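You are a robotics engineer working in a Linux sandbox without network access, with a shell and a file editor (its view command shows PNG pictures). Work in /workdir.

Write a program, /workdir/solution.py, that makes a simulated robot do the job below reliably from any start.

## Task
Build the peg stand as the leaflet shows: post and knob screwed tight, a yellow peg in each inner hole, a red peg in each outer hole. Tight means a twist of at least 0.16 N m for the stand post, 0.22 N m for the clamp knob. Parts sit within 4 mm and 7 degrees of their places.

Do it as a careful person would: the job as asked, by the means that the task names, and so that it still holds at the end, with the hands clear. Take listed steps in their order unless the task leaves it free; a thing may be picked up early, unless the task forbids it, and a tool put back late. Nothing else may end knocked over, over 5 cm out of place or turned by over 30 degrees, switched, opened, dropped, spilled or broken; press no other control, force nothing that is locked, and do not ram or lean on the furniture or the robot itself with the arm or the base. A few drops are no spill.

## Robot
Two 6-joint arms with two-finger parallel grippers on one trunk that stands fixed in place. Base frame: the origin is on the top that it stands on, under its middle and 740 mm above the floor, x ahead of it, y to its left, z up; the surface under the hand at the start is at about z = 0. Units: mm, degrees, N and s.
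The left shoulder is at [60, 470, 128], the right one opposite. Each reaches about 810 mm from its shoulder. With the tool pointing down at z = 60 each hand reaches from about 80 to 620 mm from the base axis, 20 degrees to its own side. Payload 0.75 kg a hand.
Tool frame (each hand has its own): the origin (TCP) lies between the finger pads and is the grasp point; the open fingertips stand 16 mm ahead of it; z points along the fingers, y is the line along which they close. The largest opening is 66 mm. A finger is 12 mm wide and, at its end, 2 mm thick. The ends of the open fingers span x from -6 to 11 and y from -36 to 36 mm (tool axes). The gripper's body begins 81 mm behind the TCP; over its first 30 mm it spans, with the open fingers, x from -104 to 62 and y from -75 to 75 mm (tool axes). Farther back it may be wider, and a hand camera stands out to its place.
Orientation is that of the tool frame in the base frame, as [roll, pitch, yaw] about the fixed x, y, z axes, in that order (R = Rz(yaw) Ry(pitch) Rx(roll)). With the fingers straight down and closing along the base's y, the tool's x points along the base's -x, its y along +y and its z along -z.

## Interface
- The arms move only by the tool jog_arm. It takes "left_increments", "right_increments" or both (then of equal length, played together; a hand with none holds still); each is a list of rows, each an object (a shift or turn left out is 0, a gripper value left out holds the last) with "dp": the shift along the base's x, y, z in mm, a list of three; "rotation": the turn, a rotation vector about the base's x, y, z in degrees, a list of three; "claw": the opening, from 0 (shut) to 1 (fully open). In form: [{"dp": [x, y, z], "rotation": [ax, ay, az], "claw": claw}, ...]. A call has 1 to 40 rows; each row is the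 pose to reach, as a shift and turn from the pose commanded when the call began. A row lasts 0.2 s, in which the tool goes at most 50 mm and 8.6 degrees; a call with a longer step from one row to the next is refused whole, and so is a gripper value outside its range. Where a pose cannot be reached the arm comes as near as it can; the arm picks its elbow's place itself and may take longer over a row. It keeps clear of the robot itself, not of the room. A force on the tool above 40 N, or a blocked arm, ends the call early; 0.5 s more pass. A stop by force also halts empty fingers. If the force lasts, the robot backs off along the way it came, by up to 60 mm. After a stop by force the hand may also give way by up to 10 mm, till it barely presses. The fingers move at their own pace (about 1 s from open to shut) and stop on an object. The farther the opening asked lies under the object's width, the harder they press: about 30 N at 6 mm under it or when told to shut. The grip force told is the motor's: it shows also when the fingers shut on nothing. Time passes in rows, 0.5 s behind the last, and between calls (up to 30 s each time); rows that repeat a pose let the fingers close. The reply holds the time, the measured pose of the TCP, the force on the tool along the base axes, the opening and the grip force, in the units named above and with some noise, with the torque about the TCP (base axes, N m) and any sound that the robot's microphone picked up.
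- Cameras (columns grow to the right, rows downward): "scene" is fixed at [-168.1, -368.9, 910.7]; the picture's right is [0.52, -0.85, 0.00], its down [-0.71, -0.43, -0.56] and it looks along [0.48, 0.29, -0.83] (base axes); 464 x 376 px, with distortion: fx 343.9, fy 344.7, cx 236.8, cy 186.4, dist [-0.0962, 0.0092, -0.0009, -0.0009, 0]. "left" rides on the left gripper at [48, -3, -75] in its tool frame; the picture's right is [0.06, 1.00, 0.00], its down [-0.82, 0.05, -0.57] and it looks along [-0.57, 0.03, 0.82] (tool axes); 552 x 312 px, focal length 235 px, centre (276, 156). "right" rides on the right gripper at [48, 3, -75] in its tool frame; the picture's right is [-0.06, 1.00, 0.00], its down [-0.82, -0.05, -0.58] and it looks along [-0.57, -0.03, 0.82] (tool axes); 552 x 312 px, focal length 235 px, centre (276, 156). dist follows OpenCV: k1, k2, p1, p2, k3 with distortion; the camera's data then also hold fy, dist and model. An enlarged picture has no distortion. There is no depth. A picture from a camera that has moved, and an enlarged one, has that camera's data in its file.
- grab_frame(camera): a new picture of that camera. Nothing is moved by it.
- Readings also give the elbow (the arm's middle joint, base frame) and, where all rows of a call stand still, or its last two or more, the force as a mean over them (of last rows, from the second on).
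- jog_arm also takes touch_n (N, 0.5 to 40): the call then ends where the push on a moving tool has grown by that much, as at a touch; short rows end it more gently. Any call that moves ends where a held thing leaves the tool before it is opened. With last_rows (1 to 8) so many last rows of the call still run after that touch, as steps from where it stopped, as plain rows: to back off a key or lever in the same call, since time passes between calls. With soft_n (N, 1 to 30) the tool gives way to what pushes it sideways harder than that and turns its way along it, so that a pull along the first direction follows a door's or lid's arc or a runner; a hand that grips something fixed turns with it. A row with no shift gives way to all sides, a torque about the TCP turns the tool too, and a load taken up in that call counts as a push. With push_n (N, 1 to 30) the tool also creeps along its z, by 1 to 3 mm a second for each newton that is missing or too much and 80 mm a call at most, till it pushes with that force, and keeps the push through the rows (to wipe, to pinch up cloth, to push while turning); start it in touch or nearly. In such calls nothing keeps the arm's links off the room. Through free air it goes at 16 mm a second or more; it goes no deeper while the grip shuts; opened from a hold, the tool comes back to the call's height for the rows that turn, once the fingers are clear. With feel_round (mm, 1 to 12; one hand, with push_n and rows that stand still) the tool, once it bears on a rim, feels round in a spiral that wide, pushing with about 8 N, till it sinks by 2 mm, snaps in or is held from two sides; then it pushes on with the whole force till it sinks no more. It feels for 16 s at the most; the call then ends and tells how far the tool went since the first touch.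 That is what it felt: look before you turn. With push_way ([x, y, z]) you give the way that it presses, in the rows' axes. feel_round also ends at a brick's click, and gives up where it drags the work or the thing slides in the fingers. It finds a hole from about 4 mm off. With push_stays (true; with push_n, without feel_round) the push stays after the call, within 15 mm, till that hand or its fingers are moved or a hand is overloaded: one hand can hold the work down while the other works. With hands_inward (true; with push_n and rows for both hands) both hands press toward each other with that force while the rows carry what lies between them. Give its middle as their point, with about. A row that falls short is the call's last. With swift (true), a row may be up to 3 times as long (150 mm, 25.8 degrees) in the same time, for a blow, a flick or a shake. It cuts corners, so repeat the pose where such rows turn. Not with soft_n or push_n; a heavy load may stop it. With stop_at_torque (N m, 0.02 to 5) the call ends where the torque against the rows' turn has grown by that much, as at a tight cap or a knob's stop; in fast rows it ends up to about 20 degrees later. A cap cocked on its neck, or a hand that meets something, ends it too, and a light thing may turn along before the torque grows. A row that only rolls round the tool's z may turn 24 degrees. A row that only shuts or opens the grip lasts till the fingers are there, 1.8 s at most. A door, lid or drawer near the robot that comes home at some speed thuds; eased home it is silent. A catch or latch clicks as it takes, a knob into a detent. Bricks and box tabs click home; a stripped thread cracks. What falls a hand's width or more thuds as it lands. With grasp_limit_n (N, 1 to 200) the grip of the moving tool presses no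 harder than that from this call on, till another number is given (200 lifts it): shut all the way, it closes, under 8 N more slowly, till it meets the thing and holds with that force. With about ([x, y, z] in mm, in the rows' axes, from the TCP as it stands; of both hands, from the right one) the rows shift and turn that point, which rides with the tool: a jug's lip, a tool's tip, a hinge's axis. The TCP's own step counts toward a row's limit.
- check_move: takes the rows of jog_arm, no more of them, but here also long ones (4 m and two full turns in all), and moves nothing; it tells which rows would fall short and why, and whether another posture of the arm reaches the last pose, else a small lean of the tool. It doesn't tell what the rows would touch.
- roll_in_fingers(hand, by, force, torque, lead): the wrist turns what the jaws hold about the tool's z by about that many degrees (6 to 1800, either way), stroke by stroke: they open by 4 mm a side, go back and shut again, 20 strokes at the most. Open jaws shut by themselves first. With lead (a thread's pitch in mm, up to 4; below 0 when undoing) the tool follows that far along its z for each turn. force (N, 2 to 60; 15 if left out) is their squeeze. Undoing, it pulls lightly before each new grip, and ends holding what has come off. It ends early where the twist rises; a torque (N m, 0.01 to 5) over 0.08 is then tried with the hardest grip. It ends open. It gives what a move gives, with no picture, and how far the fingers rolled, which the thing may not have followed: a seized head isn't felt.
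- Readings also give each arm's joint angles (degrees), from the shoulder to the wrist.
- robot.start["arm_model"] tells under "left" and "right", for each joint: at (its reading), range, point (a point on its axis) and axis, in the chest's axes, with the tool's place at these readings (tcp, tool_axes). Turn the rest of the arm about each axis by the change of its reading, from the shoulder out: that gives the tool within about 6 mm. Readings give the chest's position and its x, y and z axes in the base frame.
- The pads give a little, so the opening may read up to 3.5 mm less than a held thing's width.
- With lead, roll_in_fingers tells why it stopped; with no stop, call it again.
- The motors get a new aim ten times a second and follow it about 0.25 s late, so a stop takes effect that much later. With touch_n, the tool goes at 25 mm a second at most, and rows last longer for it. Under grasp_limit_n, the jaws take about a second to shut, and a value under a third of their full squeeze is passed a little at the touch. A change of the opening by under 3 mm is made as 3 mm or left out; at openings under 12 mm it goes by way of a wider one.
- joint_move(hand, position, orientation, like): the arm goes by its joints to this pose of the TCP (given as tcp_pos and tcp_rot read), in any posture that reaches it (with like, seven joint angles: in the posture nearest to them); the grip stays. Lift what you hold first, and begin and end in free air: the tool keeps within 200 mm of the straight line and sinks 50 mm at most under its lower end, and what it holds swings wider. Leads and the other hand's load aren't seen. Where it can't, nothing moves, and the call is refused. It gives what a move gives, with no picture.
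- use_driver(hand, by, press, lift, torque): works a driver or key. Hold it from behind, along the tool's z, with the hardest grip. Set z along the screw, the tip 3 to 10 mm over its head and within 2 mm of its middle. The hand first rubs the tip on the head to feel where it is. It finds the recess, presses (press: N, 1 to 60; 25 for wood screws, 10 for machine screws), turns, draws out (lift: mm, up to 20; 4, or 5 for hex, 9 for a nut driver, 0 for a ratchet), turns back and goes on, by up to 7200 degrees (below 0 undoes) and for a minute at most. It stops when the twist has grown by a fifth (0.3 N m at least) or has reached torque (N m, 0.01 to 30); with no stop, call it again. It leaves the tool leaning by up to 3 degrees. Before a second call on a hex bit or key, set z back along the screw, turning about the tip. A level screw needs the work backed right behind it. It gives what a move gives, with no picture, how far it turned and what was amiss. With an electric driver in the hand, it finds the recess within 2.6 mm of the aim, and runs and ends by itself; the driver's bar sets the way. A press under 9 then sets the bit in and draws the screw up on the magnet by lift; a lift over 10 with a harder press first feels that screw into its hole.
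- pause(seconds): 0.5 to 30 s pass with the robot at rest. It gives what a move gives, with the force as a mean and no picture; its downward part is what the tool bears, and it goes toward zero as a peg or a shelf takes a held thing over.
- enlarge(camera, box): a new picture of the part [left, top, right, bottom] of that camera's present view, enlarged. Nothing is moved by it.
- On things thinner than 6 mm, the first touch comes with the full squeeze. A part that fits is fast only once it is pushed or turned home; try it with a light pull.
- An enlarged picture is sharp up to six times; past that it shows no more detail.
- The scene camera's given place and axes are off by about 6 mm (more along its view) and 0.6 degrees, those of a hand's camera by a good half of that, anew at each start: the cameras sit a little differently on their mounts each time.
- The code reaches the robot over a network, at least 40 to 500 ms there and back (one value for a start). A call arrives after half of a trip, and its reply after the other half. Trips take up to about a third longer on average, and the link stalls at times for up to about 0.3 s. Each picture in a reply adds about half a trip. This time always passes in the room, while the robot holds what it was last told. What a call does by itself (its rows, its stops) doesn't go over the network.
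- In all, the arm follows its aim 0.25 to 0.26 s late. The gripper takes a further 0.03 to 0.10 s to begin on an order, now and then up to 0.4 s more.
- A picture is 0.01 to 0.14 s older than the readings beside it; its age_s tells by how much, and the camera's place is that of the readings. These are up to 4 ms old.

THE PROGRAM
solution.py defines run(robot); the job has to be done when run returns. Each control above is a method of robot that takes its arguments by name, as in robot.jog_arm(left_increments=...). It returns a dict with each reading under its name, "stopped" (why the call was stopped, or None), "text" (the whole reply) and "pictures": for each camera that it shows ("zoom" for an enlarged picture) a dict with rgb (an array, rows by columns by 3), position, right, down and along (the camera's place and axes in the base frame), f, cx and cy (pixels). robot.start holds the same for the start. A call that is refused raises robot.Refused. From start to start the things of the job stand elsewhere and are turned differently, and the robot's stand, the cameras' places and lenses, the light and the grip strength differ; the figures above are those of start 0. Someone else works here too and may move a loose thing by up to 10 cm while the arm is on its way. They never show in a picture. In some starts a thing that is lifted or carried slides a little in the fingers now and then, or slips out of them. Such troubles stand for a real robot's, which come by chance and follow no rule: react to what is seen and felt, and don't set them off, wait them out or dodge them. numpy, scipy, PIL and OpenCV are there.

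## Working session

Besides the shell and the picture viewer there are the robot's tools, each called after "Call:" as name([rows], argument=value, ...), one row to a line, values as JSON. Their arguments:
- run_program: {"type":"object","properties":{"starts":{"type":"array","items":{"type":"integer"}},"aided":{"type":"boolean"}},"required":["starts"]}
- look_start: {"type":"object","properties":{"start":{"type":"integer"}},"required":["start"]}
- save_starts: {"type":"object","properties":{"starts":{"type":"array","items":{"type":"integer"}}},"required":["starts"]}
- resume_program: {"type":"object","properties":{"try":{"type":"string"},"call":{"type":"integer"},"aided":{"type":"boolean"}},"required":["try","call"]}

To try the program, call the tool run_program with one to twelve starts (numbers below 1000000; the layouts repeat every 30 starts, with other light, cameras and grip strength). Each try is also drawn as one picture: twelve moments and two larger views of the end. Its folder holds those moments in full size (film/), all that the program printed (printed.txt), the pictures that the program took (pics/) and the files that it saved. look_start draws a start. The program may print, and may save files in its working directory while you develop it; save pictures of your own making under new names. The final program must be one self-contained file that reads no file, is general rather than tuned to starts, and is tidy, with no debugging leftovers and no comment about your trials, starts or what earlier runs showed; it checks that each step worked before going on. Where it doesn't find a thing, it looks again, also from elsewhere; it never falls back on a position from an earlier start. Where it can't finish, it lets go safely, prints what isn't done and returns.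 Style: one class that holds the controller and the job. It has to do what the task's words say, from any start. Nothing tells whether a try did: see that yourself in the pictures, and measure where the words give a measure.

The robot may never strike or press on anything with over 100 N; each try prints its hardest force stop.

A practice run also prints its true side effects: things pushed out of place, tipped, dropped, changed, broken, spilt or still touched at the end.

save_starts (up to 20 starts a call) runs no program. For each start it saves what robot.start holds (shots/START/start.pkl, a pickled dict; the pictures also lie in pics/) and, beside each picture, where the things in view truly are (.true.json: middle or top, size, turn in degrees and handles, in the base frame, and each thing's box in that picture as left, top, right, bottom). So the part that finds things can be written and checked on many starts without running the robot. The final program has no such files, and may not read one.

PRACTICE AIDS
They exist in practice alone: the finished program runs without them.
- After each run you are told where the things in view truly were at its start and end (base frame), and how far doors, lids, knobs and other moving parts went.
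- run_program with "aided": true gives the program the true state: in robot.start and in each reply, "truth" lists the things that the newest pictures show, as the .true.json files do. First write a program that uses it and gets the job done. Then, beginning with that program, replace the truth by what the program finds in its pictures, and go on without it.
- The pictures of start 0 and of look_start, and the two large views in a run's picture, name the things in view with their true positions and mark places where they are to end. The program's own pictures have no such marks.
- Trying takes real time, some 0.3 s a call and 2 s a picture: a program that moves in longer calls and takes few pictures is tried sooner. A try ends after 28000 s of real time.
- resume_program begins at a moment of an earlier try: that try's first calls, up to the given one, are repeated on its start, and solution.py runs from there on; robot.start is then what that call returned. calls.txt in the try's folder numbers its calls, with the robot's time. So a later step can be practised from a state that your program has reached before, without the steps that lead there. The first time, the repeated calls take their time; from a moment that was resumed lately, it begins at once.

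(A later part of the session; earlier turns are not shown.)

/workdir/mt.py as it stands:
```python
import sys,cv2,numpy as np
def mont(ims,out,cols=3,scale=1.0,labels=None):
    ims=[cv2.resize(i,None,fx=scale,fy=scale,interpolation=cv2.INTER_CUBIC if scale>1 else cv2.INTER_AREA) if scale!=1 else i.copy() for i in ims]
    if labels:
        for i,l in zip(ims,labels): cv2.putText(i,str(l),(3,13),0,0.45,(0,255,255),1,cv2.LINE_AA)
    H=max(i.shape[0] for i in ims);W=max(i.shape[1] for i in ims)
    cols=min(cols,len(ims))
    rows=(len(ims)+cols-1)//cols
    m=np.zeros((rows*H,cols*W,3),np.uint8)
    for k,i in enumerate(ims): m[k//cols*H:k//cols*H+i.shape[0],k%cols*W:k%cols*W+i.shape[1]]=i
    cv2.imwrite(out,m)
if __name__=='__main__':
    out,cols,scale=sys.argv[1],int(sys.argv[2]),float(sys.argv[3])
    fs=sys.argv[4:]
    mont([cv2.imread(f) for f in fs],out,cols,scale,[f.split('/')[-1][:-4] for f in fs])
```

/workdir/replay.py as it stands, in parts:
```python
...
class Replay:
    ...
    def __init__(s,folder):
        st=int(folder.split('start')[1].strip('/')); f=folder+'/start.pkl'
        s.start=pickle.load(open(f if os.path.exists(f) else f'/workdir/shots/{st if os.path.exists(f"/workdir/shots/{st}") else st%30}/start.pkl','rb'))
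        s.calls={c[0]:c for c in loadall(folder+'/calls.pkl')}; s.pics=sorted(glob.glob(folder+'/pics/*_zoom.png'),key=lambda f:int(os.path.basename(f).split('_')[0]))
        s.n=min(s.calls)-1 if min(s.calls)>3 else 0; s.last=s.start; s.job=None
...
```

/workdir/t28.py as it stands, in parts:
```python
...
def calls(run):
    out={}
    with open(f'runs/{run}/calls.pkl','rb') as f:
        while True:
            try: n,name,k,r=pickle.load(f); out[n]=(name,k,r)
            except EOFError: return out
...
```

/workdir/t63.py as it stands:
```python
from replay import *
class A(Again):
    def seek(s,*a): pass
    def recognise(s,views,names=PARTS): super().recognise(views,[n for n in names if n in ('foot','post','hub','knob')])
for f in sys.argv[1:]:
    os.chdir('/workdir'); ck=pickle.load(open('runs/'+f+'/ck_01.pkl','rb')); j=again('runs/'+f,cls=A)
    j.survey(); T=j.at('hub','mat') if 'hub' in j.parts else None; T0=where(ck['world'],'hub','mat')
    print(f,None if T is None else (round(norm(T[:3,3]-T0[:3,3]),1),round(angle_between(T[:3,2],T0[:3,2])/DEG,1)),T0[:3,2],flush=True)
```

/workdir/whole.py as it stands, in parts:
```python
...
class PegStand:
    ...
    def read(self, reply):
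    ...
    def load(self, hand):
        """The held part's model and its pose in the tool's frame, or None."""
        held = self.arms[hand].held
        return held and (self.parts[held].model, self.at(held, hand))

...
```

```bash
cd /workdir; ls runs/053_start201/start.pkl runs/049_start215/start.pkl; python - <<'E'
import pickle,json
for r,s in (('053_start201',21),('049_start215',5)):
    print(json.load(open(f'runs/{r}/pics/000_scene.json'))['position'], pickle.load(open(f'shots/{s}/start.pkl','rb'))['pictures']['scene']['position'])
E
python - <<'E'
s=open('replay.py').read()
s=s.replace("        s.calls={c[0]","        for c in s.start['pictures']: s.start['pictures'][c]={**json.load(open(f'{folder}/pics/000_{c}.json')),'rgb':np.array(Image.open(f'{folder}/pics/000_{c}.png').convert('RGB'))} if c=='scene' else s.start['pictures'][c]\n        s.calls={c[0]",1)
open('replay.py','w').write(s)
E
export OMP_NUM_THREADS=1 OPENBLAS_NUM_THREADS=1; cat v/list2.txt | timeout 560 xargs -P2 -n1 python t63.py 2>&1 | grep -v "^  " | cut -d[ -f1 | tr '\n' ' '
```

```text
[-71.9, -529.6, 879.8] [-31.  496.2 943.5]
[-615.5, 1601.4, 1450.9] [-126.1 -494.4  838.4]
053_start222 (0.1, 0.0)  048_start191 (0.2, 0.0)  053_start226 (0.2, 0.1)  053_start208 (0.1, 0.0)  048_start180 (0.0, 0.0)  053_start209 (0.1, 0.1)  049_start213 (0.0, 0.1)  048_start181 (0.6, 0.1)  048_start184 (0.1, 0.1)  049_start215 (0.3, 0.1)  048_start186 (0.3, 0.0)  053_start217 (0.0, 0.0)  049_start227 (0.1, 0.1)  046_start128 (0.2, 0.1)  049_start223 (0.1, 0.0)  049_start225 (0.1, 0.0)  049_start232 (0.1, 0.1)  053_start201 (0.1, 0.0)  046_start143 (0.1, 0.0)  053_start236 (0.3, 0.0)  046_start147 (0.2, 0.1)  047_start152 (0.2, 0.1)  047_start159 (0.0, 0.0)  047_start160 (0.1, 0.0)  053_start224 (0.2, 0.0)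  053_start228 (0.0, 0.0)  053_start200 (0.1, 0.0)  053_start229 (0.2, 0.1)  053_start204 (0.5, 0.1)  047_start175 (0.1, 0.1)  046_start107 (0.2, 0.1)  048_start197 (0.2, 0.0)  049_start197 (0.1, 0.1)  ls: cannot access 'runs/053_start201/start.pkl': No such file or directory
ls: cannot access 'runs/049_start215/start.pkl': No such file or directory
```

```bash
cd /workdir; for s in 259 262 263; do echo $s; cat runs/054_start$s/printed.txt; tail -1 runs/054_start$s/calls.txt; done; cat > pl.py <<'E'
import glob,re,json,sys
R='runs/'+sys.argv[1]
fs=sorted(glob.glob(R+'/pics/*_zoom.png'),key=lambda f:int(re.findall(r'(\d+)_zoom',f)[0]))
en=[c for c in (l.split() for l in open(R+'/calls.txt')) if c[3]=='enlarge']
sc=json.load(open(R+'/pics/000_scene.json'))['position']
rows=[(f,int(c[0]),float(c[1]),json.load(open(f[:-4]+'.json'))['position']==sc) for f,c in zip(fs,en)]
if len(sys.argv)==2: print([(r[1],int(r[2])) for r in rows if r[3]])
else: print(' '.join(r[0] for r in rows if int(sys.argv[2])<=r[1]<=int(sys.argv[3])))
E
python pl.py 054_start263
```

```text
259
Trying again: the post is not where it was.
Trying again: the post is not where it was.
Trying again: the post is not where it was.
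Trying again: the post lies otherwise than planned.
Trying again: the post lies otherwise in the hand than planned.
Trying again: the arm 3 has shifted in the fingers.
The peg stand is built.
1003 1863.7 s enlarge
262
Trying again: the arm 3 is not where it was.
Trying again: the arm 3 is not where it was.
Trying again: the foot is not where it was.
The peg stand is built.
913 1584.2 s enlarge
263
Trying again: the arm 3 is not where it was.
Trying again: the arm 1 does not go in.
Trying again: the arm 1 does not go in.
Trying again: the arm 1 does not go in.
Trying again: the arm 1 does not go in.
The peg stand is built.
1084 2001.2 s enlarge
[(1, 0), (25, 42), (26, 42), (27, 43), (54, 111), (55, 112), (89, 179), (343, 597), (344, 597), (345, 598), (346, 598), (347, 599), (395, 691), (396, 692), (423, 732), (424, 733), (449, 770), (450, 771), (735, 1348), (771, 1424), (810, 1491), (847, 1561), (888, 1631), (944, 1736), (997, 1834), (1036, 1908), (1076, 1982), (1084, 2001)]
```

View /workdir/runs/054_start263/film.png

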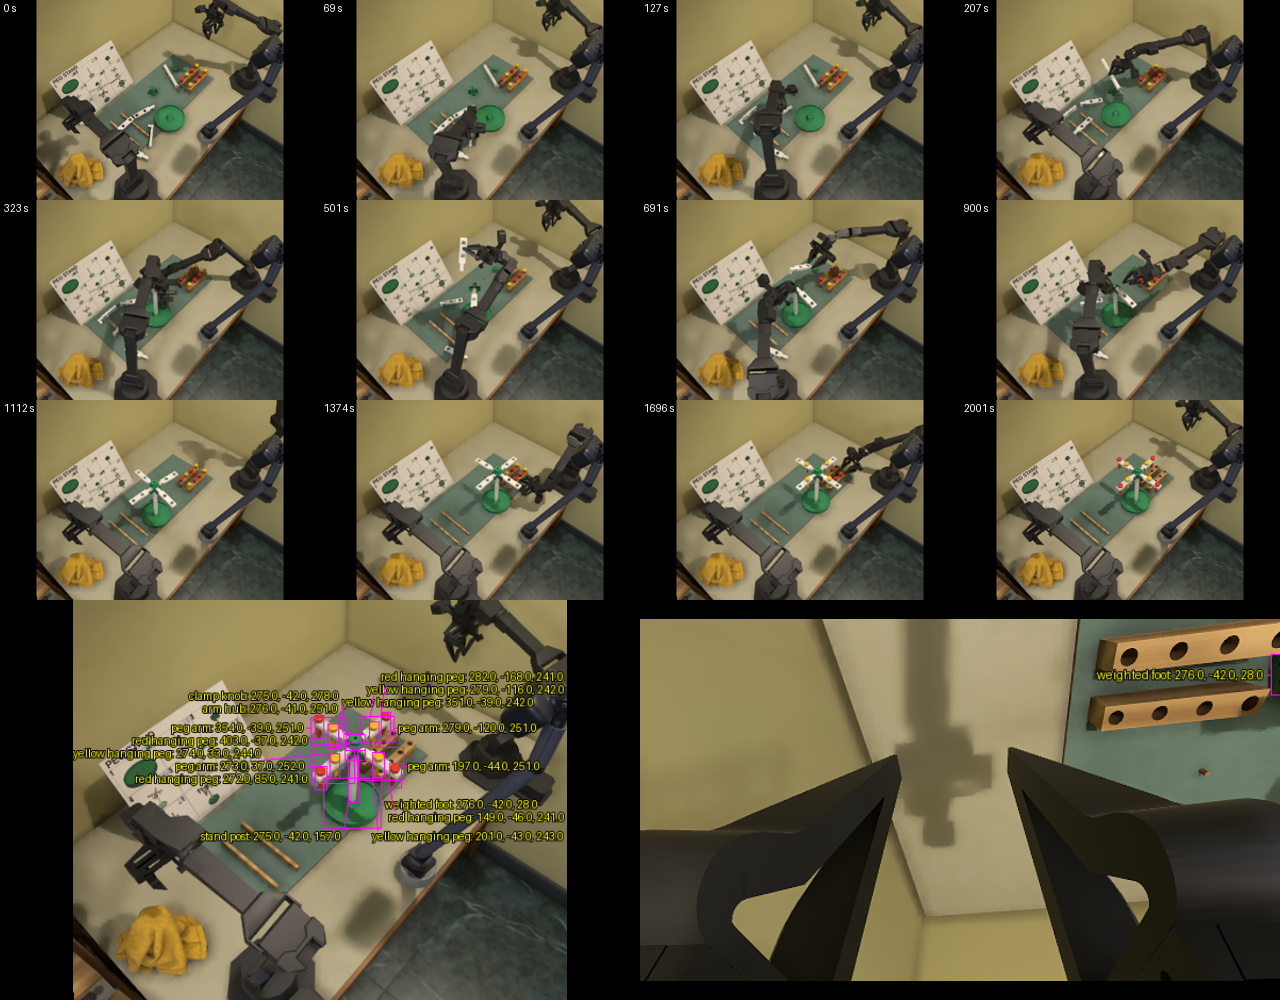

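```bash
cd /workdir; sed -n 300,400p runs/054_start263/calls.txt | awk '{printf "%s%s ",$1,substr($4,1,2)}'; python mt.py v/m263.png 6 0.5 $(python pl.py 054_start263 312 352 | cut -d' ' -f1-30)
```

```text
300en 301jo 302en 303en 304jo 305jo 306jo 307en 308jo 309en 310jo 311en 312jo 313jo 314en 315jo 316en 317en 318jo 319jo 320jo 321jo 322en 323jo 324en 325jo 326en 327jo 328en 329en 330jo 331en 332en 333jo 334jo 335jo 336en 337jo 338en 339jo 340jo 341jo 342jo 343en 344en 345en 346en 347en 348jo 349jo 350jo 351jo 352jo 353en 354jo 355jo 356jo 357en 358jo 359en 360jo 361jo 362jo 363jo 364jo 365jo 366jo 367en 368jo 369en 370jo 371jo 372en 373jo 374jo 375en 376en 377en 378en 379jo 380jo 381jo 382jo 383jo 384en 385en 386en 387en 388jo 389jo 390en 391en 392en 393jo 394jo 395en 396en 397jo 398jo 399en 400jo 
```

View /workdir/v/m263.png

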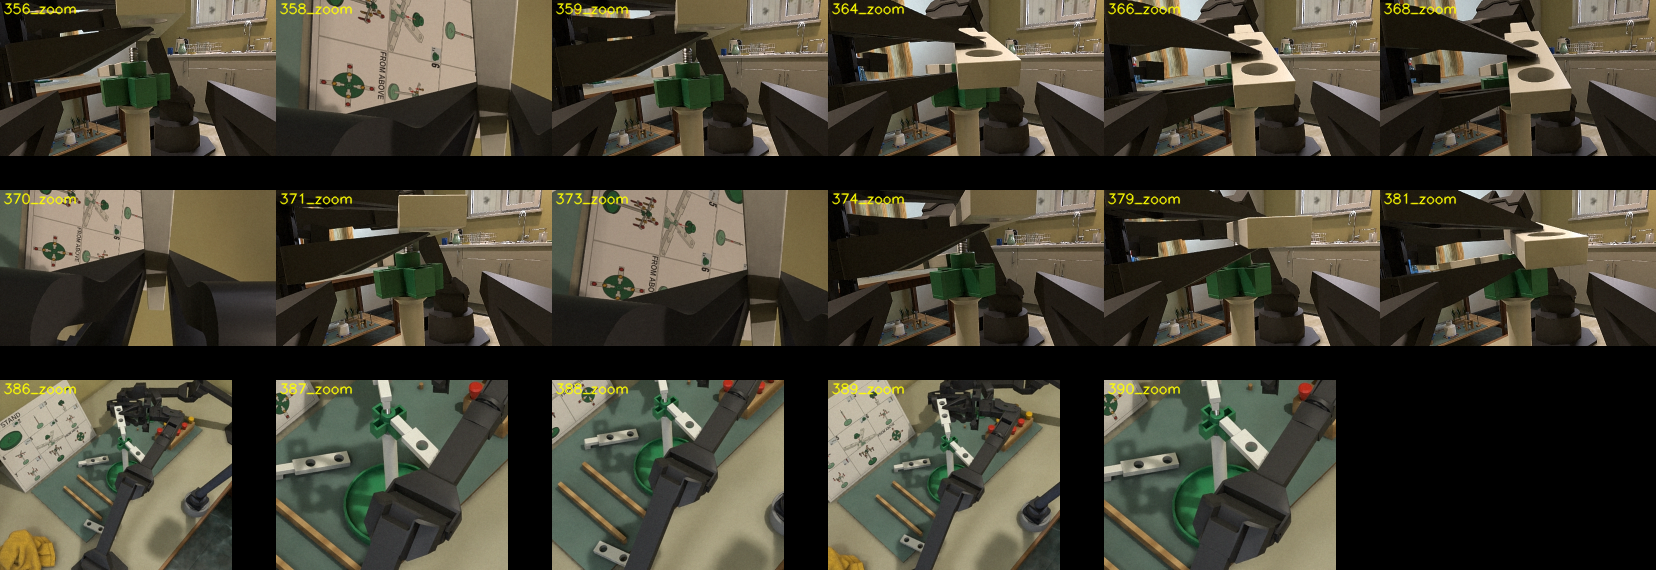

